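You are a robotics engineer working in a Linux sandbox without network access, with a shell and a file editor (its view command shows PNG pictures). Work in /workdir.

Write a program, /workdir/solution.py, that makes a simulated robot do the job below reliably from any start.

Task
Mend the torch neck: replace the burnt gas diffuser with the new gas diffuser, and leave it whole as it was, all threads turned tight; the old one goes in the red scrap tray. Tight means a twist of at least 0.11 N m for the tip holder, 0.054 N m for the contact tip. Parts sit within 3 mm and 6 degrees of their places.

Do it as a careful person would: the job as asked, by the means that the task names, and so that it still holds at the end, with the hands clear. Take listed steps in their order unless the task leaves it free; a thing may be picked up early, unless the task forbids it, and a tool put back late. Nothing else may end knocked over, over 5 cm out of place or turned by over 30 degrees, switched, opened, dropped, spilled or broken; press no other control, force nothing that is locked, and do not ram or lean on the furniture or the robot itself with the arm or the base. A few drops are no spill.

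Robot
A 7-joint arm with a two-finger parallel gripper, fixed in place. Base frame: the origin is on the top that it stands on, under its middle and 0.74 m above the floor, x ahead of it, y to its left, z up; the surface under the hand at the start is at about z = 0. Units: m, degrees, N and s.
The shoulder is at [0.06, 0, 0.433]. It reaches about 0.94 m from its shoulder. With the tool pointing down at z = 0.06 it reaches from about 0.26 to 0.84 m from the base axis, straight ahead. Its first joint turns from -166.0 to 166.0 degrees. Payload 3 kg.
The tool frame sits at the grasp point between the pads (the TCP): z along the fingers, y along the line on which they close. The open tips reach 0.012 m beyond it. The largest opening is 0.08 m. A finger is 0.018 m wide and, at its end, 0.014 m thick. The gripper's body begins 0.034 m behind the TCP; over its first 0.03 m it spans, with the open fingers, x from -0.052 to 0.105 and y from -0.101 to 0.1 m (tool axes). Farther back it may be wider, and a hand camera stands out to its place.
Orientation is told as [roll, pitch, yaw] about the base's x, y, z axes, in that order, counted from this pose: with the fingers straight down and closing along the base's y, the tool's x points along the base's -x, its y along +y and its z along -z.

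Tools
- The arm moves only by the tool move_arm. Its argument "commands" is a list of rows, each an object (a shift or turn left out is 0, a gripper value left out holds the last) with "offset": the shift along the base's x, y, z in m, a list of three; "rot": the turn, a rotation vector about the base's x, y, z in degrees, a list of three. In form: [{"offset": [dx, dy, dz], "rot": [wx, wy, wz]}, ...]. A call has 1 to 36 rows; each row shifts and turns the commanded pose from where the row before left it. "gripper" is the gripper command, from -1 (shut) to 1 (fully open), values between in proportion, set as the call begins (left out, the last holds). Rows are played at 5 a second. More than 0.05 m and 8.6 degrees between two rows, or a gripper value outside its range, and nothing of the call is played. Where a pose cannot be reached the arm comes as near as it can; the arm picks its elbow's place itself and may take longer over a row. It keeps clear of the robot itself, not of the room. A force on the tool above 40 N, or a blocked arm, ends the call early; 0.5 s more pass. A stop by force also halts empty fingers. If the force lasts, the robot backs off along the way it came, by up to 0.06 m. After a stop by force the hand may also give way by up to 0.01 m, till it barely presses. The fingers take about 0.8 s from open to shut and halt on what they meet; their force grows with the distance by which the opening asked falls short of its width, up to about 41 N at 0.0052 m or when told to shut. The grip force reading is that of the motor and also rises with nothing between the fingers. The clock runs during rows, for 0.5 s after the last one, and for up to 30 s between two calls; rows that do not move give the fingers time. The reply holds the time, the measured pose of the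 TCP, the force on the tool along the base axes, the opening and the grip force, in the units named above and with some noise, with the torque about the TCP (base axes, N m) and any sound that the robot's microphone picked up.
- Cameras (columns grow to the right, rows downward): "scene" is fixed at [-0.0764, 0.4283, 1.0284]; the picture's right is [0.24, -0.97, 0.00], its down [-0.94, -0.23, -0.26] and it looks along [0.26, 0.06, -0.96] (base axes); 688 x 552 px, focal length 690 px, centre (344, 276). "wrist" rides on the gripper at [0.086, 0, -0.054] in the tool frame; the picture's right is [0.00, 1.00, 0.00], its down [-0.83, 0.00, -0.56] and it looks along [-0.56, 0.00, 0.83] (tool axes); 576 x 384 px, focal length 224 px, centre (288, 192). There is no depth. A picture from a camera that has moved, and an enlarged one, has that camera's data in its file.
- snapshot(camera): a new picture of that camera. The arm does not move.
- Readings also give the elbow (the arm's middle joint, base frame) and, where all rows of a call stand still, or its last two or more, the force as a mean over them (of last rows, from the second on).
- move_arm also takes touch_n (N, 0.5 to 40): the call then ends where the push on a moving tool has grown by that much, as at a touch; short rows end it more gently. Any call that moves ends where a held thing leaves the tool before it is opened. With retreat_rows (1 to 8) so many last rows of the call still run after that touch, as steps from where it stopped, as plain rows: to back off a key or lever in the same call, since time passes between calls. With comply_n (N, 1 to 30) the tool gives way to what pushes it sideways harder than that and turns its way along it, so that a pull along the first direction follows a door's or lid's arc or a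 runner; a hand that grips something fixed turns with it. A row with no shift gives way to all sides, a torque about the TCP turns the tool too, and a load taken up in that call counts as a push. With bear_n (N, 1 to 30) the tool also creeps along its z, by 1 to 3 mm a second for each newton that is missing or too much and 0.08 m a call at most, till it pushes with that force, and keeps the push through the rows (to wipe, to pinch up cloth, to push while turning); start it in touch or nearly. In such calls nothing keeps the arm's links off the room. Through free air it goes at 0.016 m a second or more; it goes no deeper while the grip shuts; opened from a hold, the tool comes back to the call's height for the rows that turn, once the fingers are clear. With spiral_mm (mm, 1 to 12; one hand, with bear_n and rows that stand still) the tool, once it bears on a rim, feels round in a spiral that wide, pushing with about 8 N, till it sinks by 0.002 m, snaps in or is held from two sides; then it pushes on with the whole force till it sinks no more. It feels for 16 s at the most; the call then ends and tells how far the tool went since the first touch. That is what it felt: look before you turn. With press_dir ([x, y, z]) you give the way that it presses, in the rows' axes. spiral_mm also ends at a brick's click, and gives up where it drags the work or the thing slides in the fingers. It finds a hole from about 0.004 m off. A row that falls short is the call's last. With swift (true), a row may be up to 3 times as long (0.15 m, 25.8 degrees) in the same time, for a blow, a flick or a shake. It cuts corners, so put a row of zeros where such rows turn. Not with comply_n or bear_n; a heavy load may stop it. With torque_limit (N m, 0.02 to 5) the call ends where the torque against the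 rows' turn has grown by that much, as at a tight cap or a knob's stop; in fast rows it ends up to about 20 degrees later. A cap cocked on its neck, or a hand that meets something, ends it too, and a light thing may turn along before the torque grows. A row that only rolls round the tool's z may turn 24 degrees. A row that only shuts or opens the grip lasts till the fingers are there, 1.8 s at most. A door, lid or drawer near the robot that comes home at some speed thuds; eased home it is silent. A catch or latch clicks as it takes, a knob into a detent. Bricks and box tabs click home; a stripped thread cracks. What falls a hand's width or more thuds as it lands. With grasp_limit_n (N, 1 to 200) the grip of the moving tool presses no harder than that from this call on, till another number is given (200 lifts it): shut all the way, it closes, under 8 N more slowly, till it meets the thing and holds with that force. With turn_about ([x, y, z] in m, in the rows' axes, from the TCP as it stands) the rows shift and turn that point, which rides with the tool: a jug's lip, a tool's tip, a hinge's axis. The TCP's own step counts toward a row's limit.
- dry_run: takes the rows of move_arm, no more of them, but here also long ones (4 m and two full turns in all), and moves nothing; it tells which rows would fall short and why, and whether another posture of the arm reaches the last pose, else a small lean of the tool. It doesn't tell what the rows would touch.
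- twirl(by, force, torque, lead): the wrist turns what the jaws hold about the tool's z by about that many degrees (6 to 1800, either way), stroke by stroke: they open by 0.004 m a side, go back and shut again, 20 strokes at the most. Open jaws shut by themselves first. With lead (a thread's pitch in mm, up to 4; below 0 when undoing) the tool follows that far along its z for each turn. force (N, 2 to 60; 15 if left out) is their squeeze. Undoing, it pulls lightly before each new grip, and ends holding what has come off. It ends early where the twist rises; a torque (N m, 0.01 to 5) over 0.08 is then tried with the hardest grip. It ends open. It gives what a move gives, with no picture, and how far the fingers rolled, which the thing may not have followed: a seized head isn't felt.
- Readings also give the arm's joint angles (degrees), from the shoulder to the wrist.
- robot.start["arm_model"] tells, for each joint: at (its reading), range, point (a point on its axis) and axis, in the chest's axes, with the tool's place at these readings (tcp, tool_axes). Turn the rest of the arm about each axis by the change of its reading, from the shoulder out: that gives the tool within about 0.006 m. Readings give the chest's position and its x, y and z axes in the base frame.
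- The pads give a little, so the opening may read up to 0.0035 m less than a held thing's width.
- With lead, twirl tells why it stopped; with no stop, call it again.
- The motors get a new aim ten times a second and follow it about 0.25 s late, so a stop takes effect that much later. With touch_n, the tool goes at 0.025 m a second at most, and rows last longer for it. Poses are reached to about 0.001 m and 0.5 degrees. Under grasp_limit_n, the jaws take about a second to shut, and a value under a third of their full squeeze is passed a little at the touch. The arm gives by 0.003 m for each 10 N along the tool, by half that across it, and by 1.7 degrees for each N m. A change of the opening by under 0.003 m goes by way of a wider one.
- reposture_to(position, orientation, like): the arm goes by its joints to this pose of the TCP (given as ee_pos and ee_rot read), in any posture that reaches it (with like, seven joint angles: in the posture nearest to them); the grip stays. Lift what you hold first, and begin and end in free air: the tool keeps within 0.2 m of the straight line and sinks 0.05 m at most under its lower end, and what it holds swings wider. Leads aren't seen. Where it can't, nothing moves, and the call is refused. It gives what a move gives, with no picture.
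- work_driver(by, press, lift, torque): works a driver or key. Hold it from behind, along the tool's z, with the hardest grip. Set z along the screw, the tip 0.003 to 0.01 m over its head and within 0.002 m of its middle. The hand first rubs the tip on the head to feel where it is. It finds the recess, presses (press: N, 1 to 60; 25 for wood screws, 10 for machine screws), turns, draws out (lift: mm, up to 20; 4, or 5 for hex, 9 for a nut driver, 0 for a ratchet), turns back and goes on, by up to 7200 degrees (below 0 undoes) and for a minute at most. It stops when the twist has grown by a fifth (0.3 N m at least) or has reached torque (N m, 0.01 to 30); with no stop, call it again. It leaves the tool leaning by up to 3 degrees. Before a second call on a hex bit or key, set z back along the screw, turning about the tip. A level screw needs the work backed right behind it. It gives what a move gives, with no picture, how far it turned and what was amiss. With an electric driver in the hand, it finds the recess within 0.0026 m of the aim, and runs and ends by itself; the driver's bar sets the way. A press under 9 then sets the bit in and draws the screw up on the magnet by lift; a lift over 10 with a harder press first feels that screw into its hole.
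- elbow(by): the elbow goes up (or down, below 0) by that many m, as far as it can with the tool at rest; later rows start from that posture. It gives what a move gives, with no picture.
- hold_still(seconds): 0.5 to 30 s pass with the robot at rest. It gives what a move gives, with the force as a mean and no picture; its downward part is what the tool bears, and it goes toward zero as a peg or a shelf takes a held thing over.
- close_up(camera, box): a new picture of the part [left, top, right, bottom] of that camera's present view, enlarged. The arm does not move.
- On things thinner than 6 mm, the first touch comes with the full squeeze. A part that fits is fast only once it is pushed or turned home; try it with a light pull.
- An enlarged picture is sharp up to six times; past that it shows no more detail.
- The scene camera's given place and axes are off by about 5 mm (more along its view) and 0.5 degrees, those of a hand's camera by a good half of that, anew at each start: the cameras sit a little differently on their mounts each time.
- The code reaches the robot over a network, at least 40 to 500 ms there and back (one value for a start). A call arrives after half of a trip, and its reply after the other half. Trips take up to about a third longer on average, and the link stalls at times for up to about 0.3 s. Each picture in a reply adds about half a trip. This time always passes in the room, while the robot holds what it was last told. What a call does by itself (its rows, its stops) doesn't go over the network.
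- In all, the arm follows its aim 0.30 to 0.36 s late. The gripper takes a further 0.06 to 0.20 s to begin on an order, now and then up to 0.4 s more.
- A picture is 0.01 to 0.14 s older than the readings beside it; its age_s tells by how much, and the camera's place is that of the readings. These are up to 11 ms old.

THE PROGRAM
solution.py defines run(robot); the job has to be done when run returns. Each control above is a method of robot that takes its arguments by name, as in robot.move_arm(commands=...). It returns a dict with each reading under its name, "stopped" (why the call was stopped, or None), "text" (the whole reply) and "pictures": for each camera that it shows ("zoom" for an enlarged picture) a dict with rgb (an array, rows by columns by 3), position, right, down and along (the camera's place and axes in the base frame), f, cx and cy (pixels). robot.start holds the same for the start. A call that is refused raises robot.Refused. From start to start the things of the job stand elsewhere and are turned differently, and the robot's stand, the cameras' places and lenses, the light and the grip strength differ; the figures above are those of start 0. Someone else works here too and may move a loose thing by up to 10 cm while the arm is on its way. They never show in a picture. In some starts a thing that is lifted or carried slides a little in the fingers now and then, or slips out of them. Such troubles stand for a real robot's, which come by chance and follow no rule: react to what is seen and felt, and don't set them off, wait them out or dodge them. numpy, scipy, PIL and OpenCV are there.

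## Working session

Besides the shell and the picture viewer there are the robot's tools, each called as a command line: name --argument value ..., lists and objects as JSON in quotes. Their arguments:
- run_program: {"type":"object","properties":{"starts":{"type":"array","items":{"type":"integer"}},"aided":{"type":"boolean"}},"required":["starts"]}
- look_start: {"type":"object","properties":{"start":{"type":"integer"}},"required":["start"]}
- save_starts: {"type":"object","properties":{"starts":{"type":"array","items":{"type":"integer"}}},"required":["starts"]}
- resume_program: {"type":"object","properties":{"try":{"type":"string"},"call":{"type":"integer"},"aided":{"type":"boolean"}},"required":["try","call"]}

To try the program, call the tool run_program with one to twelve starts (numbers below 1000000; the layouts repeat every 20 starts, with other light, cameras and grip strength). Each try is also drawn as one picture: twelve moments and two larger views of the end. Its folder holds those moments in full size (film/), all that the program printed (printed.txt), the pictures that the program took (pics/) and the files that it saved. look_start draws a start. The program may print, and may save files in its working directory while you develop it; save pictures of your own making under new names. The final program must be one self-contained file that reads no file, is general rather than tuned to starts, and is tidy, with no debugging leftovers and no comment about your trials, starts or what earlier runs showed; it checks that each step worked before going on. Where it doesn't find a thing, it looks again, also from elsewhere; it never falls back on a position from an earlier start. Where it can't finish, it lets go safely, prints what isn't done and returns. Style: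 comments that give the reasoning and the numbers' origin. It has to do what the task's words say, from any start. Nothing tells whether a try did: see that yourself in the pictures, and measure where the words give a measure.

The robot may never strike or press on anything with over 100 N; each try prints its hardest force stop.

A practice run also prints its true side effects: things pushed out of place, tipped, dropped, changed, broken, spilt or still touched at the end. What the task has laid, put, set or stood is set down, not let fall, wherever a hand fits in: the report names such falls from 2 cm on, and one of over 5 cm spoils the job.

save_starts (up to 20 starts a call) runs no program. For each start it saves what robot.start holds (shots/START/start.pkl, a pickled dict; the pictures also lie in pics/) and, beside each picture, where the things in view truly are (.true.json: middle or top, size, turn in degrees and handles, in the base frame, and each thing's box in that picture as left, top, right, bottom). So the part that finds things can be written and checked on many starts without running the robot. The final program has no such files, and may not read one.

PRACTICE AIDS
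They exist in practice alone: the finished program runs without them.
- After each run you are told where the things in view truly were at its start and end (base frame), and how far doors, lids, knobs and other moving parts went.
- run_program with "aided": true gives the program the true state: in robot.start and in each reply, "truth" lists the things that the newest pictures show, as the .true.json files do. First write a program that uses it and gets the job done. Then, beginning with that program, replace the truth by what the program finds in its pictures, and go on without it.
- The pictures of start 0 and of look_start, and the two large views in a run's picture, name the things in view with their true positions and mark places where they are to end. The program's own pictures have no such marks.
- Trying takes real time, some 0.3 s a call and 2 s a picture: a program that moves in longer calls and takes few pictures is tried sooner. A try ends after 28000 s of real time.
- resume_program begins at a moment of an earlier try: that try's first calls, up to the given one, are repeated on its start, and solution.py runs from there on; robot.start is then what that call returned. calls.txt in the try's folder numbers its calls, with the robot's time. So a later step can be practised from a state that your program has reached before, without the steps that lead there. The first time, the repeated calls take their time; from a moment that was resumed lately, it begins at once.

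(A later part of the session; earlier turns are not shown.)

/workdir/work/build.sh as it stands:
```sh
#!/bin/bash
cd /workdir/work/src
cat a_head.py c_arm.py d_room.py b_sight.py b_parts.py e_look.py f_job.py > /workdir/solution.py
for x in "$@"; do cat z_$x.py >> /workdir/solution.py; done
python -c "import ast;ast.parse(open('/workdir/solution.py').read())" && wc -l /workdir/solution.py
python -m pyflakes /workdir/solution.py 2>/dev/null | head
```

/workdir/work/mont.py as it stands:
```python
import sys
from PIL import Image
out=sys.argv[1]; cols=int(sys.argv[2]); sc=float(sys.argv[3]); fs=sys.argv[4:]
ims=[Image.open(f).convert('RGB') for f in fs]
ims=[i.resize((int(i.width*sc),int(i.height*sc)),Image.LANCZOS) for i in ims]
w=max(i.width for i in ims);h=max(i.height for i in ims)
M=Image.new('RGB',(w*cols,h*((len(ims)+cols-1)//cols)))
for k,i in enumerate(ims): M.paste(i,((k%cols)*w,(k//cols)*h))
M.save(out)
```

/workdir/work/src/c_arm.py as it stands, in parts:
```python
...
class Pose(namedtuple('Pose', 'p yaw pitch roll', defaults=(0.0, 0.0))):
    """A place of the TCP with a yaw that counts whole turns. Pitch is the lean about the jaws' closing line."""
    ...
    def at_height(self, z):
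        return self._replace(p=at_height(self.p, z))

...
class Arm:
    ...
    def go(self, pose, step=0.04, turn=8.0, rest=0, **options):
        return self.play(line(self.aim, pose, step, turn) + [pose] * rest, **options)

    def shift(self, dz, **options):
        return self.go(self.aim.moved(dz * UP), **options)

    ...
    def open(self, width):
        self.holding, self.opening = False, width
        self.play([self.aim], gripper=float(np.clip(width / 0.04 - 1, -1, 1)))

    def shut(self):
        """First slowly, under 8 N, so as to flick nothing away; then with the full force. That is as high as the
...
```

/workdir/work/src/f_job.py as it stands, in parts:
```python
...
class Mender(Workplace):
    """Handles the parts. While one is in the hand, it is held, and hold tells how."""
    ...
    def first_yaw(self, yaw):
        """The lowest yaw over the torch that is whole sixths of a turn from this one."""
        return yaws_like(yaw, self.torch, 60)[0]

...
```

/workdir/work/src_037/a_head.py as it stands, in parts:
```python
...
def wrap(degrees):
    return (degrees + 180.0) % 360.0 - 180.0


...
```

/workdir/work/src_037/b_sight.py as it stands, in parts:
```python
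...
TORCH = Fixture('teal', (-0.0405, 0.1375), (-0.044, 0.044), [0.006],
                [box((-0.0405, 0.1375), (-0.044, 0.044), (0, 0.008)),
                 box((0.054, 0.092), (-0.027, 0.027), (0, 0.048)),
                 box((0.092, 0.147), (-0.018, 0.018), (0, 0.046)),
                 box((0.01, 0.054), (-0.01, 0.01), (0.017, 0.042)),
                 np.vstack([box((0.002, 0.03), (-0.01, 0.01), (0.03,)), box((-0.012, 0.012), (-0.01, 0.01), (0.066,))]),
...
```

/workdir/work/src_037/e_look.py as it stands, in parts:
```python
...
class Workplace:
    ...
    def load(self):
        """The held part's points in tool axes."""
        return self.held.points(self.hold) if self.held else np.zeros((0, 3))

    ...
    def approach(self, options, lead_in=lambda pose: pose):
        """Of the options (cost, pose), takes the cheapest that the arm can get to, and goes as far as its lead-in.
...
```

```bash
cd /workdir; cat > work/src/z_probe.py <<'E'


def measure(self):
    arm=self.arm; robot=self.robot
    def truth():
        T={t['name']:t['yaw'] for t in robot.snapshot(camera='wrist')['truth'] if 'yaw' in t}
        return T.get('tip holder',np.nan),T.get('contact tip',np.nan)
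    def sweep(name,n,step):
        out=[]
        for i in range(n):
            arm.go(arm.aim._replace(yaw=arm.aim.yaw+step),turn=2); t=arm.reply['ft_torque'][2]; y=arm.reply['ee_rot'][2]
            h,c=truth(); out.append(f"{wrap(y-y0):.0f}:h{wrap(h-h0):.0f},t{wrap(c-h):.0f}:{t*100:.0f}")
        print(name,' '.join(out))
    y0=yaw=self.first_yaw(self.places[TORCH][2]+30)+120
    arm.open(.03)
    self.approach([(0,Pose(at_height(self.torch,.22),yaw))])
    h0,c=truth(); print('start',h0,c)
    arm.go(Pose(at_height(self.torch,.167),yaw),step=.005,rest=1); arm.shut(); print('w',arm.width,truth())
    sweep('tip off',8,4); sweep('tip on',13,-4); sweep('tip off',8,4); sweep('tip on',6,-4)
    arm.open(.03); h,c=truth(); y0=yaw=yaw+wrap(h-h0); 
    arm.go(Pose(at_height(self.torch,.151),yaw),step=.005,rest=1); arm.shut(); print('w',arm.width,truth())
    sweep('holder off',11,4); sweep('holder on',12,-4)
    arm.open(.03); arm.shift(.05)
    return True
_steps=Mender.steps
Mender.steps=lambda self:_steps(self)[:1]+_steps(self)[2:3]+[('measure',partial(measure,self))]
E
work/build.sh probe
```

```text
1745 /workdir/solution.py
```

run_program --starts '[27,37,32,36]' --aided true

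```text
start 27: the program ran to its end; ended at 260 s after 188 calls; force stops 0; side effects: none; picture: runs/042_start27/film.png
truly, at the start (base frame, m): new gas diffuser middle [0.311, 0.308, 0.008], turned -133.0 degrees; contact tip middle [0.24, 0.5, 0.161], turned -90.0 degrees; gas nozzle middle [0.24, 0.5, 0.133], turned -90.0 degrees; red scrap tray top [0.198, 0.765, 0.004], turned -73.0 degrees
truly, at the end (base frame, m): new gas diffuser middle [0.311, 0.308, 0.008], turned -133.0 degrees; spatter ring middle [0.24, 0.5, 0.121], turned -92.0 degrees; tip holder middle [0.24, 0.5, 0.138], turned -99.0 degrees; contact tip middle [0.24, 0.5, 0.161], turned -92.0 degrees; gas nozzle middle [0.079, 0.499, 0.049], turned -90.0 degrees; burnt gas diffuser middle [0.24, 0.5, 0.108], turned -91.0 degrees; red scrap tray top [0.198, 0.765, 0.004], turned -73.0 degrees; leaflet middle [0.459, 0.561, 0.133], turned -96.0 degrees
start -90.0 -90.0
w 0.0109 (-90.0, -90.0)
tip off 4:h4,t0:0 8:h8,t0:-6 12:h12,t0:-2 16:h16,t0:-7 20:h20,t0:-3 24:h24,t0:-3 28:h28,t0:-4 32:h32,t0:-2
tip on 28:h28,t0:1 24:h24,t0:5 20:h20,t0:-3 16:h16,t0:2 12:h12,t0:5 8:h8,t0:5 5:h4,t0:3 1:h0,t0:10 -4:h-4,t0:13 -7:h-6,t0:12 -11:h-7,t0:12 -16:h-7,t0:10 -20:h-7,t-1:6
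tip off -16:h-7,t3:-9 -12:h-7,t7:-10 -8:h-6,t10:-5 -4:h-6,t14:-6 0:h-6,t19:-5 4:h-6,t23:-2 8:h-6,t27:1 12:h-6,t30:-3
tip on 9:h-6,t27:3 4:h-6,t23:4 0:h-6,t19:7 -4:h-6,t15:6 -8:h-6,t11:7 -12:h-6,t7:5
w 0.015 (-96.0, -89.0)
holder off 4:h-2,t7:-12 8:h2,t7:-10 12:h6,t7:-1 16:h10,t7:-3 20:h14,t7:-2 24:h18,t7:-3 28:h22,t7:-2 32:h26,t7:-2 36:h30,t7:-5 40:h34,t7:-2 44:h38,t7:-1
holder on 40:h34,t7:0 36:h30,t7:3 32:h26,t7:1 28:h23,t6:1 24:h19,t6:1 20:h14,t7:1 16:h11,t7:4 13:h7,t7:7 8:h3,t7:8 5:h-1,t7:13 0:h-5,t7:15 -3:h-8,t6:17
The torch is mended and the burnt diffuser is scrapped.

start 37: the program ran to its end; ended at 240 s after 192 calls; force stops 1, the hardest at 40 N; side effects: none; picture: runs/042_start37/film.png
truly, at the start (base frame, m): new gas diffuser middle [0.26, 0.272, 0.022], turned -49.0 degrees; contact tip middle [0.24, 0.4, 0.161], turned -90.0 degrees; gas nozzle middle [0.24, 0.4, 0.133], turned -90.0 degrees; red scrap tray top [0.286, 0.679, 0.004], turned -51.0 degrees
truly, at the end (base frame, m): new gas diffuser middle [0.26, 0.272, 0.022], turned -49.0 degrees; spatter ring middle [0.24, 0.4, 0.121], turned -92.0 degrees; tip holder middle [0.24, 0.4, 0.138], turned -99.0 degrees; contact tip middle [0.24, 0.4, 0.161], turned -92.0 degrees; gas nozzle middle [0.08, 0.4, 0.049], turned -90.0 degrees; burnt gas diffuser middle [0.24, 0.4, 0.108], turned -91.0 degrees; red scrap tray top [0.286, 0.679, 0.004], turned -51.0 degrees
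start -90.0 -90.0
w 0.011 (-90.0, -90.0)
tip off 3:h4,t0:-1 8:h8,t0:-3 12:h12,t0:-2 16:h16,t0:0 20:h20,t0:-1 23:h24,t0:-2 28:h28,t0:-2 32:h32,t0:1
tip on 28:h28,t0:4 24:h24,t0:2 20:h20,t0:6 16:h16,t0:0 12:h12,t0:3 8:h8,t0:2 4:h4,t0:9 -0:h0,t0:9 -4:h-3,t-1:8 -8:h-6,t0:12 -12:h-7,t0:14 -16:h-7,t0:6 -20:h-7,t0:10
tip off -17:h-7,t3:-5 -13:h-6,t6:-9 -9:h-6,t10:-9 -4:h-6,t14:-6 -0:h-6,t18:-4 4:h-5,t22:-3 7:h-5,t25:-1 12:h-5,t30:0
tip on 8:h-5,t26:2 4:h-5,t22:6 -0:h-5,t18:9 -4:h-5,t14:8 -8:h-6,t11:6 -12:h-6,t7:11
w 0.0148 (-96.0, -89.0)
holder off 3:h-2,t7:-8 8:h2,t7:-3 12:h6,t7:-3 16:h10,t7:-2 20:h14,t7:-2 24:h18,t7:2 28:h22,t7:-1 32:h26,t7:-4 36:h30,t7:1 40:h34,t7:-4 44:h38,t7:0
holder on 40:h34,t7:1 36:h30,t7:-3 32:h26,t7:0 28:h22,t7:3 24:h18,t7:4 20:h14,t7:3 16:h10,t7:7 12:h6,t7:4 8:h2,t7:10 4:h-2,t7:16 0:h-5,t7:18 -4:h-9,t7:15
The torch is mended and the burnt diffuser is scrapped.

start 32: the program ran to its end; ended at 210 s after 182 calls; force stops 0; side effects: none; picture: runs/042_start32/film.png
truly, at the start (base frame, m): new gas diffuser middle [0.316, 0.31, 0.008], turned 99.0 degrees; gas nozzle middle [0.24, 0.45, 0.133], turned -90.0 degrees; red scrap tray top [0.174, 0.666, 0.004], turned -96.0 degrees; leaflet middle [0.508, 0.494, 0.133], turned -110.0 degrees
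truly, at the end (base frame, m): new gas diffuser middle [0.316, 0.31, 0.008], turned 99.0 degrees; spatter ring middle [0.24, 0.45, 0.121], turned -92.0 degrees; tip holder middle [0.24, 0.45, 0.138], turned -96.0 degrees; contact tip middle [0.24, 0.45, 0.161], turned -89.0 degrees; gas nozzle middle [0.081, 0.449, 0.049], turned -90.0 degrees; burnt gas diffuser middle [0.24, 0.45, 0.108], turned -91.0 degrees; red scrap tray top [0.174, 0.666, 0.004], turned -96.0 degrees; leaflet middle [0.508, 0.494, 0.133], turned -110.0 degrees
start -90.0 -90.0
w 0.0108 (-90.0, -90.0)
tip off 4:h4,t0:-7 8:h8,t0:1 12:h12,t0:-4 16:h16,t0:-6 20:h20,t0:-1 24:h24,t0:-1 28:h28,t0:-5 32:h32,t0:-3
tip on 28:h28,t0:2 24:h24,t0:2 20:h20,t0:3 16:h16,t0:1 12:h12,t0:0 8:h8,t0:3 4:h4,t0:1 0:h0,t0:7 -4:h-4,t0:10 -8:h-4,t0:11 -12:h-4,t-1:4 -16:h-5,t0:8 -20:h-5,t0:9
tip off -16:h-5,t3:-5 -12:h-4,t6:-11 -8:h-4,t10:-8 -4:h-3,t13:-8 -0:h-3,t17:-3 4:h-3,t21:-4 8:h-3,t25:-5 12:h-3,t29:1
tip on 8:h-3,t26:-1 4:h-3,t22:4 0:h-3,t18:8 -4:h-3,t14:5 -8:h-3,t10:8 -12:h-3,t6:5
w 0.0153 (-93.0, -86.0)
holder off 4:h1,t7:-5 8:h5,t7:-6 12:h9,t7:-6 16:h13,t7:-3 20:h17,t7:-3 24:h21,t7:-1 28:h25,t7:-4 32:h29,t7:-3 36:h33,t7:-1 40:h37,t7:-3 44:h41,t7:-8
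holder on 40:h38,t6:2 36:h34,t6:1 32:h30,t6:5 28:h26,t6:2 24:h21,t7:-1 20:h18,t6:1 16:h14,t6:0 12:h10,t6:5 8:h6,t6:7 4:h2,t6:14 0:h-2,t7:11 -4:h-6,t7:17
The torch is mended and the burnt diffuser is scrapped.

start 36: the program ran to its end; ended at 193 s after 187 calls; force stops 0; side effects: none; picture: runs/042_start36/film.png
truly, at the start (base frame, m): new gas diffuser middle [0.397, 0.058, 0.008], turned 103.0 degrees; contact tip middle [0.523, 0.255, 0.161], turned -135.0 degrees; gas nozzle middle [0.523, 0.255, 0.133], turned -135.0 degrees; red scrap tray top [0.663, 0.466, 0.004], turned -158.0 degrees
truly, at the end (base frame, m): new gas diffuser middle [0.397, 0.058, 0.008], turned 103.0 degrees; spatter ring middle [0.523, 0.255, 0.121], turned -137.0 degrees; tip holder middle [0.523, 0.255, 0.138], turned -140.0 degrees; contact tip middle [0.523, 0.255, 0.161], turned -131.0 degrees; gas nozzle middle [0.423, 0.375, 0.049], turned -135.0 degrees; burnt gas diffuser middle [0.523, 0.255, 0.108], turned -136.0 degrees; red scrap tray top [0.663, 0.466, 0.004], turned -158.0 degrees
start -135.0 -135.0
w 0.011 (-135.0, -135.0)
tip off 4:h4,t0:-1 8:h8,t0:-3 12:h12,t0:-7 16:h16,t0:-3 20:h19,t0:-6 24:h23,t0:3 28:h27,t0:-1 32:h31,t0:-4
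tip on 28:h27,t0:2 24:h24,t0:2 20:h19,t0:2 16:h15,t0:0 12:h12,t0:1 8:h8,t0:4 4:h4,t0:1 0:h0,t0:9 -4:h-4,t0:10 -8:h-7,t0:14 -12:h-8,t0:13 -16:h-8,t0:9 -20:h-9,t0:10
tip off -16:h-8,t3:-9 -12:h-8,t7:-6 -8:h-8,t11:-5 -4:h-7,t14:-7 -0:h-7,t18:-8 4:h-7,t22:0 8:h-7,t27:-3 12:h-7,t31:4
tip on 8:h-7,t27:1 4:h-7,t24:9 0:h-7,t20:6 -4:h-7,t17:3 -8:h-7,t13:6 -12:h-7,t9:8
w 0.0166 (-142.0, -133.0)
holder off 4:h-6,t9:-15 8:h-6,t9:-13 12:h-3,t9:-14 16:h1,t9:-10 20:h5,t9:0 24:h9,t9:-4 28:h13,t9:1 32:h17,t9:-2 36:h21,t9:-6 40:h25,t9:-2 44:h29,t9:-3
holder on 40:h25,t9:-1 36:h21,t9:0 32:h17,t10:0 28:h13,t10:2 24:h10,t9:2 20:h6,t9:9 16:h2,t9:8 12:h-1,t9:15 8:h-4,t10:12 4:h-4,t9:14 0:h-5,t10:14 -4:h-5,t9:12
The torch is mended and the burnt diffuser is scrapped.
```

```bash
cd /workdir
cat > work/src/z_probe.py <<'E'


_screw=Mender.screw
def screw_(self,*a,**k):
    r=_screw(self,*a,**k); self.last_yaw=self.arm.aim.yaw; return r
Mender.screw=screw_
def measure(self):
    arm=self.arm; robot=self.robot
    def truth():
        T={t['name']:t['yaw'] for t in robot.snapshot(camera='wrist')['truth'] if 'yaw' in t}
        return T.get('tip holder',np.nan),T.get('contact tip',np.nan)
    def sweep(name,n,step):
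        out=[]
        for i in range(n):
            arm.go(arm.aim._replace(yaw=arm.aim.yaw+step),turn=2); t=arm.reply['ft_torque'][2]; y=arm.reply['ee_rot'][2]
            h,c=truth(); out.append(f"{wrap(y-y0):.0f}:h{wrap(h-h0):.0f},t{wrap(c-h):.0f}:{t*100:.0f}")
        print(name,' '.join(out))
    y0=yaw=self.last_yaw
    arm.open(.03)
    self.approach([(0,Pose(at_height(self.torch,.22),yaw))])
    h0,c=truth(); print('start',h0,c)
    arm.go(Pose(at_height(self.torch,.151),yaw),step=.005,rest=1); arm.shut(); print('w',arm.width,truth())
    for i in range(2): sweep('holder off',9,4); sweep('holder on',9,-4)
    arm.open(.03); arm.shift(.05)
    return True
_steps=Mender.steps
Mender.steps=lambda self:_steps(self)[:-1]+[('measure',partial(measure,self))]
E
work/build.sh probe
```

```text
1746 /workdir/solution.py
```

run_program --starts '[27,31,32,33,35,36]' --aided true

```text
start 27: the program ran to its end; ended at 649 s after 338 calls; force stops 0; side effects: none; picture: runs/043_start27/film.png
truly, at the start (base frame, m): new gas diffuser middle [0.311, 0.308, 0.008], turned -133.0 degrees; contact tip middle [0.24, 0.5, 0.161], turned -90.0 degrees; gas nozzle middle [0.24, 0.5, 0.133], turned -90.0 degrees; red scrap tray top [0.198, 0.765, 0.004], turned -73.0 degrees
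truly, at the end (base frame, m): new gas diffuser middle [0.24, 0.5, 0.108], turned -132.0 degrees; spatter ring middle [0.24, 0.5, 0.121], turned -91.0 degrees; tip holder middle [0.24, 0.5, 0.138], turned 156.0 degrees; contact tip middle [0.24, 0.5, 0.161], turned 157.0 degrees; gas nozzle middle [0.079, 0.5, 0.049], turned -90.0 degrees; burnt gas diffuser middle [0.197, 0.767, 0.012], turned -90.0 degrees; red scrap tray top [0.198, 0.765, 0.004], turned -73.0 degrees; leaflet middle [0.459, 0.561, 0.133], turned -96.0 degrees
start 153.0 155.0
w 0.0165 (153.0, 155.0)
holder off 4:h4,t2:-10 8:h8,t2:-6 12:h12,t2:-1 16:h16,t2:0 20:h20,t2:-3 24:h24,t2:-2 28:h28,t2:1 32:h32,t2:-3 36:h36,t2:2
holder on 32:h32,t2:-1 28:h28,t2:-4 24:h24,t2:3 20:h20,t2:3 16:h16,t2:7 12:h12,t2:4 8:h8,t2:6 4:h4,t2:9 0:h2,t2:17
holder off 4:h5,t2:-8 8:h10,t1:-9 12:h14,t1:-6 16:h18,t1:-5 20:h22,t1:-6 24:h26,t1:-1 28:h30,t1:-1 32:h34,t1:-5 36:h38,t1:-5
holder on 32:h34,t1:3 28:h30,t1:1 24:h26,t1:0 20:h21,t2:2 16:h18,t2:2 12:h14,t2:5 8:h10,t2:6 4:h6,t2:5 0:h3,t1:15
The torch is mended and the burnt diffuser is scrapped.

start 31: the program ran to its end; ended at 3787 s after 1243 calls; force stops 0; side effects: torch nozzle on the floor; picture: runs/043_start31/film.png
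truly, at the start (base frame, m): new gas diffuser middle [0.204, 0.309, 0.022], turned 162.0 degrees; contact tip middle [0.19, 0.45, 0.161], turned -90.0 degrees; gas nozzle middle [0.19, 0.45, 0.133], turned -90.0 degrees; red scrap tray top [0.17, 0.692, 0.004], turned -81.0 degrees
truly, at the end (base frame, m): new gas diffuser middle [0.204, 0.309, 0.022], turned 162.0 degrees; spatter ring middle [0.19, 0.45, 0.121], turned -90.0 degrees; tip holder middle [0.19, 0.45, 0.138], turned -90.0 degrees; contact tip middle [0.19, 0.45, 0.161], turned -90.0 degrees; burnt gas diffuser middle [0.19, 0.45, 0.108], turned -90.0 degrees; red scrap tray top [0.183, 0.667, 0.004], turned -105.0 degrees; leaflet middle [0.461, 0.557, 0.133], turned -97.0 degrees; scrap tray middle [0.183, 0.667, 0.015], turned -105.0 degrees
Trying again: it slipped out of the fingers.
Trying again: it slipped out of the fingers.
Trying again: there is no way to grip the nozzle.
Trying again: the nozzle is not where it was.
Trying again: the nozzle is not where it was.
Trying again: the jaws did not get the nozzle.
Trying again: the nozzle is not where it was.
Trying again: the nozzle is not where it was.
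Cannot take the nozzle off: it went wrong time and again.
Not done: take the nozzle off; unscrew the tip holder; take the spatter ring off; scrap the burnt diffuser; put the new diffuser on; put the spatter ring on; screw the tip holder tight; tighten the contact tip; measure.

start 32: the program ran to its end; ended at 599 s after 343 calls; force stops 1, the hardest at 40 N; side effects: none; picture: runs/043_start32/film.png
truly, at the start (base frame, m): new gas diffuser middle [0.316, 0.31, 0.008], turned 99.0 degrees; gas nozzle middle [0.24, 0.45, 0.133], turned -90.0 degrees; red scrap tray top [0.174, 0.666, 0.004], turned -96.0 degrees; leaflet middle [0.508, 0.494, 0.133], turned -110.0 degrees
truly, at the end (base frame, m): new gas diffuser middle [0.24, 0.45, 0.108], turned 99.0 degrees; spatter ring middle [0.24, 0.45, 0.121], turned -91.0 degrees; tip holder middle [0.24, 0.45, 0.138], turned 132.0 degrees; contact tip middle [0.24, 0.45, 0.161], turned 133.0 degrees; gas nozzle middle [0.079, 0.45, 0.049], turned -90.0 degrees; burnt gas diffuser middle [0.177, 0.667, 0.012], turned -69.0 degrees; red scrap tray top [0.174, 0.666, 0.004], turned -96.0 degrees; leaflet middle [0.508, 0.494, 0.133], turned -110.0 degrees
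start 131.0 132.0
w 0.0163 (131.0, 132.0)
holder off 4:h3,t1:-5 8:h8,t1:-7 12:h12,t1:-2 16:h16,t0:2 20:h20,t0:-4 24:h24,t0:-1 28:h28,t0:0 32:h32,t1:1 36:h36,t1:-1
holder on 32:h32,t1:2 28:h28,t1:-2 24:h24,t1:1 20:h20,t1:2 16:h16,t1:1 12:h12,t1:5 8:h8,t1:9 4:h4,t1:11 0:h1,t1:7
holder off 4:h4,t1:-8 8:h8,t1:-4 12:h12,t1:-4 16:h16,t1:-8 20:h20,t1:-2 24:h24,t1:-2 28:h28,t1:-2 32:h33,t0:1 36:h36,t1:-1
holder on 32:h33,t0:2 28:h28,t1:1 24:h24,t1:3 20:h21,t0:3 16:h17,t0:3 12:h13,t1:5 8:h9,t1:6 4:h5,t1:9 0:h1,t1:12
The torch is mended and the burnt diffuser is scrapped.

start 33: the program ran to its end; ended at 657 s after 352 calls; force stops 0; side effects: none; picture: runs/043_start33/film.png
truly, at the start (base frame, m): new gas diffuser middle [0.321, 0.309, 0.008], turned 162.0 degrees; contact tip middle [0.55, 0.21, 0.161], turned 180.0 degrees; gas nozzle middle [0.55, 0.21, 0.133], turned 180.0 degrees; red scrap tray top [0.809, 0.308, 0.004], turned -159.0 degrees
truly, at the end (base frame, m): new gas diffuser middle [0.55, 0.209, 0.108], turned 163.0 degrees; spatter ring middle [0.55, 0.21, 0.121], turned 179.0 degrees; tip holder middle [0.55, 0.21, 0.138], turned 162.0 degrees; contact tip middle [0.55, 0.21, 0.161], turned 163.0 degrees; gas nozzle middle [0.55, 0.369, 0.049], turned 180.0 degrees; burnt gas diffuser middle [0.782, 0.299, 0.012], turned 153.0 degrees; red scrap tray top [0.809, 0.308, 0.004], turned -159.0 degrees
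start 162.0 163.0
w 0.0162 (162.0, 163.0)
holder off 4:h0,t2:-10 8:h4,t1:-6 12:h7,t2:-5 16:h12,t1:-9 20:h15,t2:-5 24:h19,t2:1 28:h23,t1:-2 32:h27,t2:-2 36:h31,t2:2
holder on 32:h27,t2:3 28:h24,t1:6 25:h20,t1:6 21:h16,t1:6 17:h12,t1:7 13:h8,t1:10 9:h4,t1:9 5:h1,t1:15 1:h0,t2:12
holder off 4:h1,t1:-8 8:h4,t1:-6 12:h8,t1:-8 16:h11,t2:-3 20:h15,t2:-3 24:h19,t1:2 28:h23,t1:2 32:h27,t1:0 36:h31,t1:1
holder on 32:h27,t1:2 28:h23,t2:2 24:h20,t1:4 21:h16,t1:2 16:h11,t2:7 13:h8,t1:7 9:h4,t1:14 5:h1,t1:14 1:h0,t2:14
The torch is mended and the burnt diffuser is scrapped.

start 35: the program ran to its end; ended at 597 s after 342 calls; force stops 0; side effects: none; picture: runs/043_start35/film.png
truly, at the start (base frame, m): new gas diffuser middle [0.27, 0.17, 0.008], turned -29.0 degrees; contact tip middle [0.19, 0.55, 0.161], turned -90.0 degrees; gas nozzle middle [0.19, 0.55, 0.133], turned -90.0 degrees; red scrap tray top [0.152, 0.786, 0.004], turned -113.0 degrees
truly, at the end (base frame, m): new gas diffuser middle [0.19, 0.55, 0.108], turned -29.0 degrees; spatter ring middle [0.19, 0.55, 0.121], turned -90.0 degrees; tip holder middle [0.19, 0.55, 0.138], turned 146.0 degrees; contact tip middle [0.19, 0.55, 0.161], turned 147.0 degrees; gas nozzle middle [0.351, 0.551, 0.049], turned -90.0 degrees; burnt gas diffuser middle [0.138, 0.76, 0.012], turned -69.0 degrees; red scrap tray top [0.152, 0.787, 0.004], turned -113.0 degrees
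start 145.0 146.0
w 0.0165 (145.0, 146.0)
holder off 4:h1,t1:-12 8:h5,t1:-11 12:h9,t1:-9 16:h13,t1:-3 20:h17,t2:-1 24:h21,t2:-7 28:h26,t1:-3 32:h30,t1:-4 36:h33,t1:-3
holder on 32:h29,t1:4 28:h26,t1:2 24:h22,t1:5 20:h18,t1:6 17:h14,t1:5 12:h10,t1:9 9:h7,t1:9 4:h3,t1:6 0:h1,t1:17
holder off 4:h2,t1:-15 8:h5,t2:-12 12:h10,t1:-8 16:h14,t1:-6 20:h17,t1:-4 24:h21,t1:1 28:h26,t1:-3 32:h30,t1:-2 36:h34,t1:-3
holder on 32:h30,t1:3 28:h26,t1:2 24:h22,t1:-3 20:h18,t1:4 16:h14,t1:5 12:h10,t1:11 9:h6,t1:13 5:h4,t1:11 1:h1,t1:18
The torch is mended and the burnt diffuser is scrapped.

start 36: the program ran to its end; ended at 553 s after 353 calls; force stops 1, the hardest at 40 N; side effects: none; picture: runs/043_start36/film.png
truly, at the start (base frame, m): new gas diffuser middle [0.397, 0.058, 0.008], turned 103.0 degrees; contact tip middle [0.523, 0.255, 0.161], turned -135.0 degrees; gas nozzle middle [0.523, 0.255, 0.133], turned -135.0 degrees; red scrap tray top [0.663, 0.466, 0.004], turned -158.0 degrees
truly, at the end (base frame, m): new gas diffuser middle [0.524, 0.255, 0.108], turned 103.0 degrees; spatter ring middle [0.523, 0.254, 0.121], turned -149.0 degrees; tip holder middle [0.523, 0.255, 0.138], turned 154.0 degrees; contact tip middle [0.523, 0.255, 0.161], turned 155.0 degrees; gas nozzle middle [0.424, 0.374, 0.049], turned -134.0 degrees; burnt gas diffuser middle [0.668, 0.465, 0.012], turned -118.0 degrees; red scrap tray top [0.663, 0.466, 0.004], turned -158.0 degrees
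Trying again: the spatter ring is not where it was.
start 155.0 156.0
w 0.017 (155.0, 156.0)
holder off 4:h3,t1:-8 8:h7,t1:-8 12:h11,t1:-3 16:h15,t1:2 20:h19,t1:-5 24:h23,t1:1 28:h27,t1:1 32:h31,t1:-4 36:h35,t1:-2
holder on 32:h31,t1:6 28:h27,t1:0 24:h23,t1:5 20:h19,t1:1 16:h15,t1:6 12:h11,t1:2 8:h7,t1:5 5:h3,t2:11 0:h-1,t1:17
holder off 4:h3,t1:-5 8:h7,t1:-7 12:h11,t1:-5 16:h14,t2:0 20:h18,t2:-2 24:h22,t2:-1 28:h26,t2:-3 32:h30,t2:0 36:h34,t2:-2
holder on 32:h30,t2:1 28:h26,t2:3 24:h22,t2:4 20:h18,t2:4 16:h14,t2:1 12:h10,t2:8 9:h7,t1:9 4:h3,t1:9 1:h-1,t1:12
The torch is mended and the burnt diffuser is scrapped.
```

```bash
cd /workdir
ls runs/043_start31 runs/043_start31/film; ls runs/043_start31/pics | wc -l; ls runs/043_start31/pics | head -120 | tr '\n' ' '; sed -n 36,130p runs/043_start31/calls.txt | tr '\n' ';'
```

```text
runs/043_start31:
calls.txt
film
film.png
pics
printed.txt
solution.py

runs/043_start31/film:
00_0s.png
01_70s.png
02_163s.png
03_279s.png
04_605s.png
05_940s.png
06_1325s.png
07_1824s.png
08_2490s.png
09_2911s.png
10_3399s.png
11_3787s.png
1842
000_scene.json 000_scene.png 000_wrist.json 000_wrist.png 001_scene.json 001_scene.png 009_wrist.json 009_wrist.png 013_wrist.json 013_wrist.png 017_wrist.json 017_wrist.png 022_wrist.json 022_wrist.png 023_zoom.json 023_zoom.png 027_wrist.json 027_wrist.png 028_zoom.json 028_zoom.png 032_wrist.json 032_wrist.png 033_zoom.json 033_zoom.png 037_wrist.json 037_wrist.png 038_zoom.json 038_zoom.png 039_zoom.json 039_zoom.png 040_zoom.json 040_zoom.png 041_zoom.json 041_zoom.png 065_wrist.json 065_wrist.png 066_zoom.json 066_zoom.png 068_zoom.json 068_zoom.png 074_wrist.json 074_wrist.png 075_zoom.json 075_zoom.png 096_wrist.json 096_wrist.png 097_zoom.json 097_zoom.png 098_zoom.json 098_zoom.png 1007_wrist.json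 1007_wrist.png 1008_zoom.json 1008_zoom.png 1009_zoom.json 1009_zoom.png 100_zoom.json 100_zoom.png 1010_zoom.json 1010_zoom.png 1011_zoom.json 1011_zoom.png 1012_zoom.json 1012_zoom.png 1013_zoom.json 1013_zoom.png 1014_zoom.json 1014_zoom.png 1015_zoom.json 1015_zoom.png 1016_zoom.json 1016_zoom.png 1017_zoom.json 1017_zoom.png 1018_zoom.json 1018_zoom.png 101_zoom.json 101_zoom.png 1022_wrist.json 1022_wrist.png 1023_zoom.json 1023_zoom.png 1024_zoom.json 1024_zoom.png 1025_zoom.json 1025_zoom.png 1026_zoom.json 1026_zoom.png 1029_wrist.json 1029_wrist.png 1030_zoom.json 1030_zoom.png 1031_zoom.json 1031_zoom.png 1032_zoom.json 1032_zoom.png 1033_zoom.json 1033_zoom.png 1034_zoom.json 1034_zoom.png 1035_zoom.json 1035_zoom.png 1036_zoom.json 1036_zoom.png 1037_zoom.json 1037_zoom.png 1038_zoom.json 1038_zoom.png 1039_zoom.json 1039_zoom.png 103_zoom.json 103_zoom.png 1040_zoom.json 1040_zoom.png 1041_zoom.json 1041_zoom.png 1042_zoom.json 1042_zoom.png 1043_zoom.json 1043_zoom.png 36 57.3 s dry_run;37 60.1 s move_arm;38 63.2 s move_arm;39 64.9 s move_arm;40 66.5 s move_arm;41 67.4 s move_arm;42 69.6 s move_arm;43 72.9 s move_arm;44 73.4 s dry_run;45 76.4 s move_arm;46 77.7 s move_arm;47 81.3 s hold_still;48 81.4 s dry_run;49 83.5 s move_arm;50 83.7 s dry_run;51 87.3 s move_arm;52 87.4 s snapshot;53 89.1 s close_up;54 96.5 s close_up;55 105.9 s move_arm;56 106.1 s dry_run;57 109.4 s move_arm;58 109.5 s snapshot;59 109.7 s close_up;60 113.3 s move_arm;61 114.3 s move_arm;62 117.1 s move_arm;63 119.8 s move_arm;64 121.4 s move_arm;65 123.1 s move_arm;66 125.6 s elbow;67 125.7 s dry_run;68 128.8 s move_arm;69 130.1 s move_arm;70 133.7 s hold_still;71 133.8 s dry_run;72 135.8 s move_arm;73 137.4 s elbow;74 137.5 s dry_run;75 140.2 s move_arm;76 140.3 s snapshot;77 142.4 s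 close_up;78 145.2 s close_up;79 151.4 s close_up;80 154.0 s close_up;81 156.4 s close_up;82 160.6 s close_up;83 163.1 s close_up;84 179.1 s close_up;85 181.6 s close_up;86 184.3 s close_up;87 187.0 s dry_run;88 192.6 s move_arm;89 192.7 s snapshot;90 198.5 s close_up;91 201.4 s close_up;92 203.9 s close_up;93 218.4 s close_up;94 220.4 s close_up;95 222.5 s close_up;96 226.8 s elbow;97 227.0 s dry_run;98 236.1 s move_arm;99 237.8 s move_arm;100 237.9 s snapshot;101 239.5 s close_up;102 242.5 s close_up;103 244.8 s close_up;104 248.0 s close_up;105 250.3 s close_up;106 252.1 s close_up;107 262.2 s close_up;108 264.8 s close_up;109 266.9 s close_up;110 279.4 s move_arm;111 279.7 s dry_run;112 282.8 s move_arm;113 282.9 s snapshot;114 284.8 s close_up;115 287.7 s close_up;116 289.9 s close_up;117 298.2 s close_up;118 300.8 s close_up;119 303.1 s close_up;120 307.6 s close_up;121 310.4 s close_up;122 313.0 s close_up;123 324.8 s close_up;124 326.7 s close_up;125 329.5 s close_up;126 331.6 s dry_run;127 337.2 s move_arm;128 337.3 s snapshot;129 339.0 s close_up;130 349.4 s close_up;
```

View /workdir/runs/043_start31/film.png

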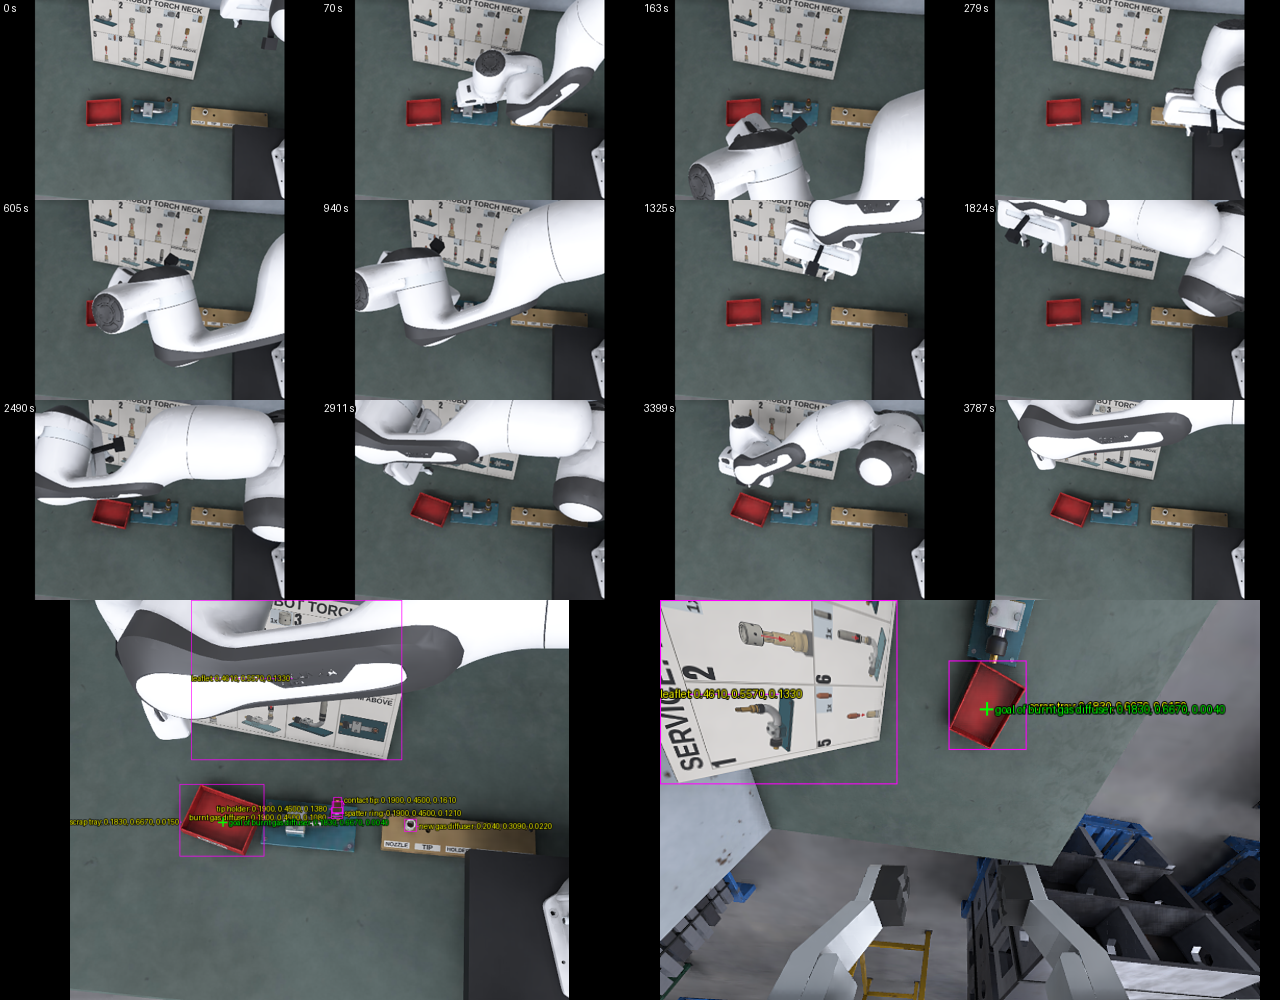

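```bash
cd /workdir; python - <<'E'
import json,glob,os
fs=sorted(glob.glob('runs/043_start31/pics/*_wrist.json'),key=lambda f:int(os.path.basename(f).split('_')[0]))
print(json.load(open(fs[8])))
for f in fs:
    d=json.load(open(f)); print(os.path.basename(f)[:-11],[round(x,2) for x in d['position']],end=' | ')
E
python work/mont.py work/a.png 3 0.75 runs/043_start31/pics/{065_wrist,074_wrist,075_zoom,096_wrist}.png $(ls runs/043_start31/pics/1[0-9][0-9]_wrist.png | head -5)
```

```text
{'position': [0.0302, 0.454, 0.4411], 'right': [0.2598, -0.9656, -0.0003], 'down': [-0.9656, -0.2598, 0.0014], 'along': [-0.0014, 0.0, -1.0], 'f': 223.5, 'cx': 288.0, 'cy': 192.0, 'age_s': 0.033}
000 [0.23, 0.25, 0.5] | 009 [0.19, 0.45, 0.44] | 013 [0.19, 0.45, 0.44] | 017 [0.19, 0.45, 0.44] | 022 [0.11, 0.42, 0.28] | 027 [0.23, 0.37, 0.28] | 032 [0.27, 0.48, 0.28] | 037 [0.19, 0.45, 0.44] | 065 [0.03, 0.45, 0.44] | 074 [0.2, 0.4, 0.1] | 096 [0.04, 0.46, 0.44] | 114 [0.04, 0.47, 0.44] | 128 [0.02, 0.26, 0.44] | 144 [0.2, 0.43, 0.44] | 161 [0.21, 0.44, 0.44] | 176 [0.12, 0.26, 0.44] | 193 [0.29, 0.62, 0.44] | 207 [0.03, 0.52, 0.44] | 221 [0.39, 0.35, 0.44] | 236 [0.19, 0.45, 0.44] | 253 [0.19, 0.45, 0.44] | 272 [0.11, 0.27, 0.44] | 290 [0.27, 0.64, 0.44] | 314 [0.22, 0.58, 0.44] | 333 [0.22, 0.58, 0.44] | 349 [0.15, 0.39, 0.44] | 369 [0.29, 0.77, 0.44] | 392 [0.24, 0.64, 0.44] | 408 [0.24, 0.63, 0.44] | 424 [0.17, 0.45, 0.44] | 443 [0.29, 0.76, 0.44] | 462 [0.24, 0.64, 0.44] | 478 [0.24, 0.64, 0.44] | 494 [0.17, 0.45, 0.44] | 513 [0.31, 0.83, 0.44] | 532 [0.24, 0.64, 0.44] | 548 [0.24, 0.64, 0.44] | 564 [0.17, 0.45, 0.44] | 585 [0.29, 0.76, 0.44] | 596 [0.21, 0.62, 0.11] | 603 [0.23, 0.74, 0.44] | 619 [0.23, 0.74, 0.44] | 634 [0.17, 0.55, 0.44] | 652 [0.28, 0.89, 0.44] | 668 [0.22, 0.77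, 0.44] | 683 [0.21, 0.75, 0.44] | 699 [0.16, 0.57, 0.44] | 715 [0.26, 0.89, 0.44] | 732 [0.22, 0.77, 0.44] | 747 [0.21, 0.75, 0.44] | 762 [0.16, 0.58, 0.44] | 777 [0.25, 0.9, 0.44] | 793 [0.23, 0.73, 0.44] | 804 [0.23, 0.73, 0.44] | 821 [0.17, 0.54, 0.44] | 836 [0.26, 0.76, 0.1] | 843 [0.22, 0.58, 0.44] | 853 [0.22, 0.58, 0.44] | 867 [0.15, 0.39, 0.44] | 892 [0.23, 0.59, 0.44] | 909 [0.23, 0.59, 0.44] | 927 [0.15, 0.4, 0.44] | 951 [0.22, 0.59, 0.44] | 965 [0.22, 0.59, 0.44] | 978 [0.15, 0.4, 0.44] | 995 [0.2, 0.58, 0.11] | 1007 [0.22, 0.57, 0.44] | 1022 [0.23, 0.59, 0.44] | 1029 [0.15, 0.41, 0.44] | 1046 [0.3, 0.78, 0.44] | 1066 [0.26, 0.71, 0.44] | 1077 [0.26, 0.71, 0.44] | 1094 [0.19, 0.52, 0.44] | 1115 [0.22, 0.58, 0.44] | 1129 [0.22, 0.58, 0.44] | 1143 [0.15, 0.39, 0.44] | 1159 [0.29, 0.76, 0.44] | 1183 [0.22, 0.58, 0.44] | 1200 [0.22, 0.58, 0.44] | 1215 [0.15, 0.4, 0.44] | 1233 [0.29, 0.76, 0.44] | 1253 [0.29, 0.74, 0.1] | 1260 [0.22, 0.57, 0.44] | 1267 [0.22, 0.57, 0.44] | 1279 [0.15, 0.39, 0.44] | 1299 [0.29, 0.76, 0.44] | 1317 [0.26, 0.57, 0.11] | 
```

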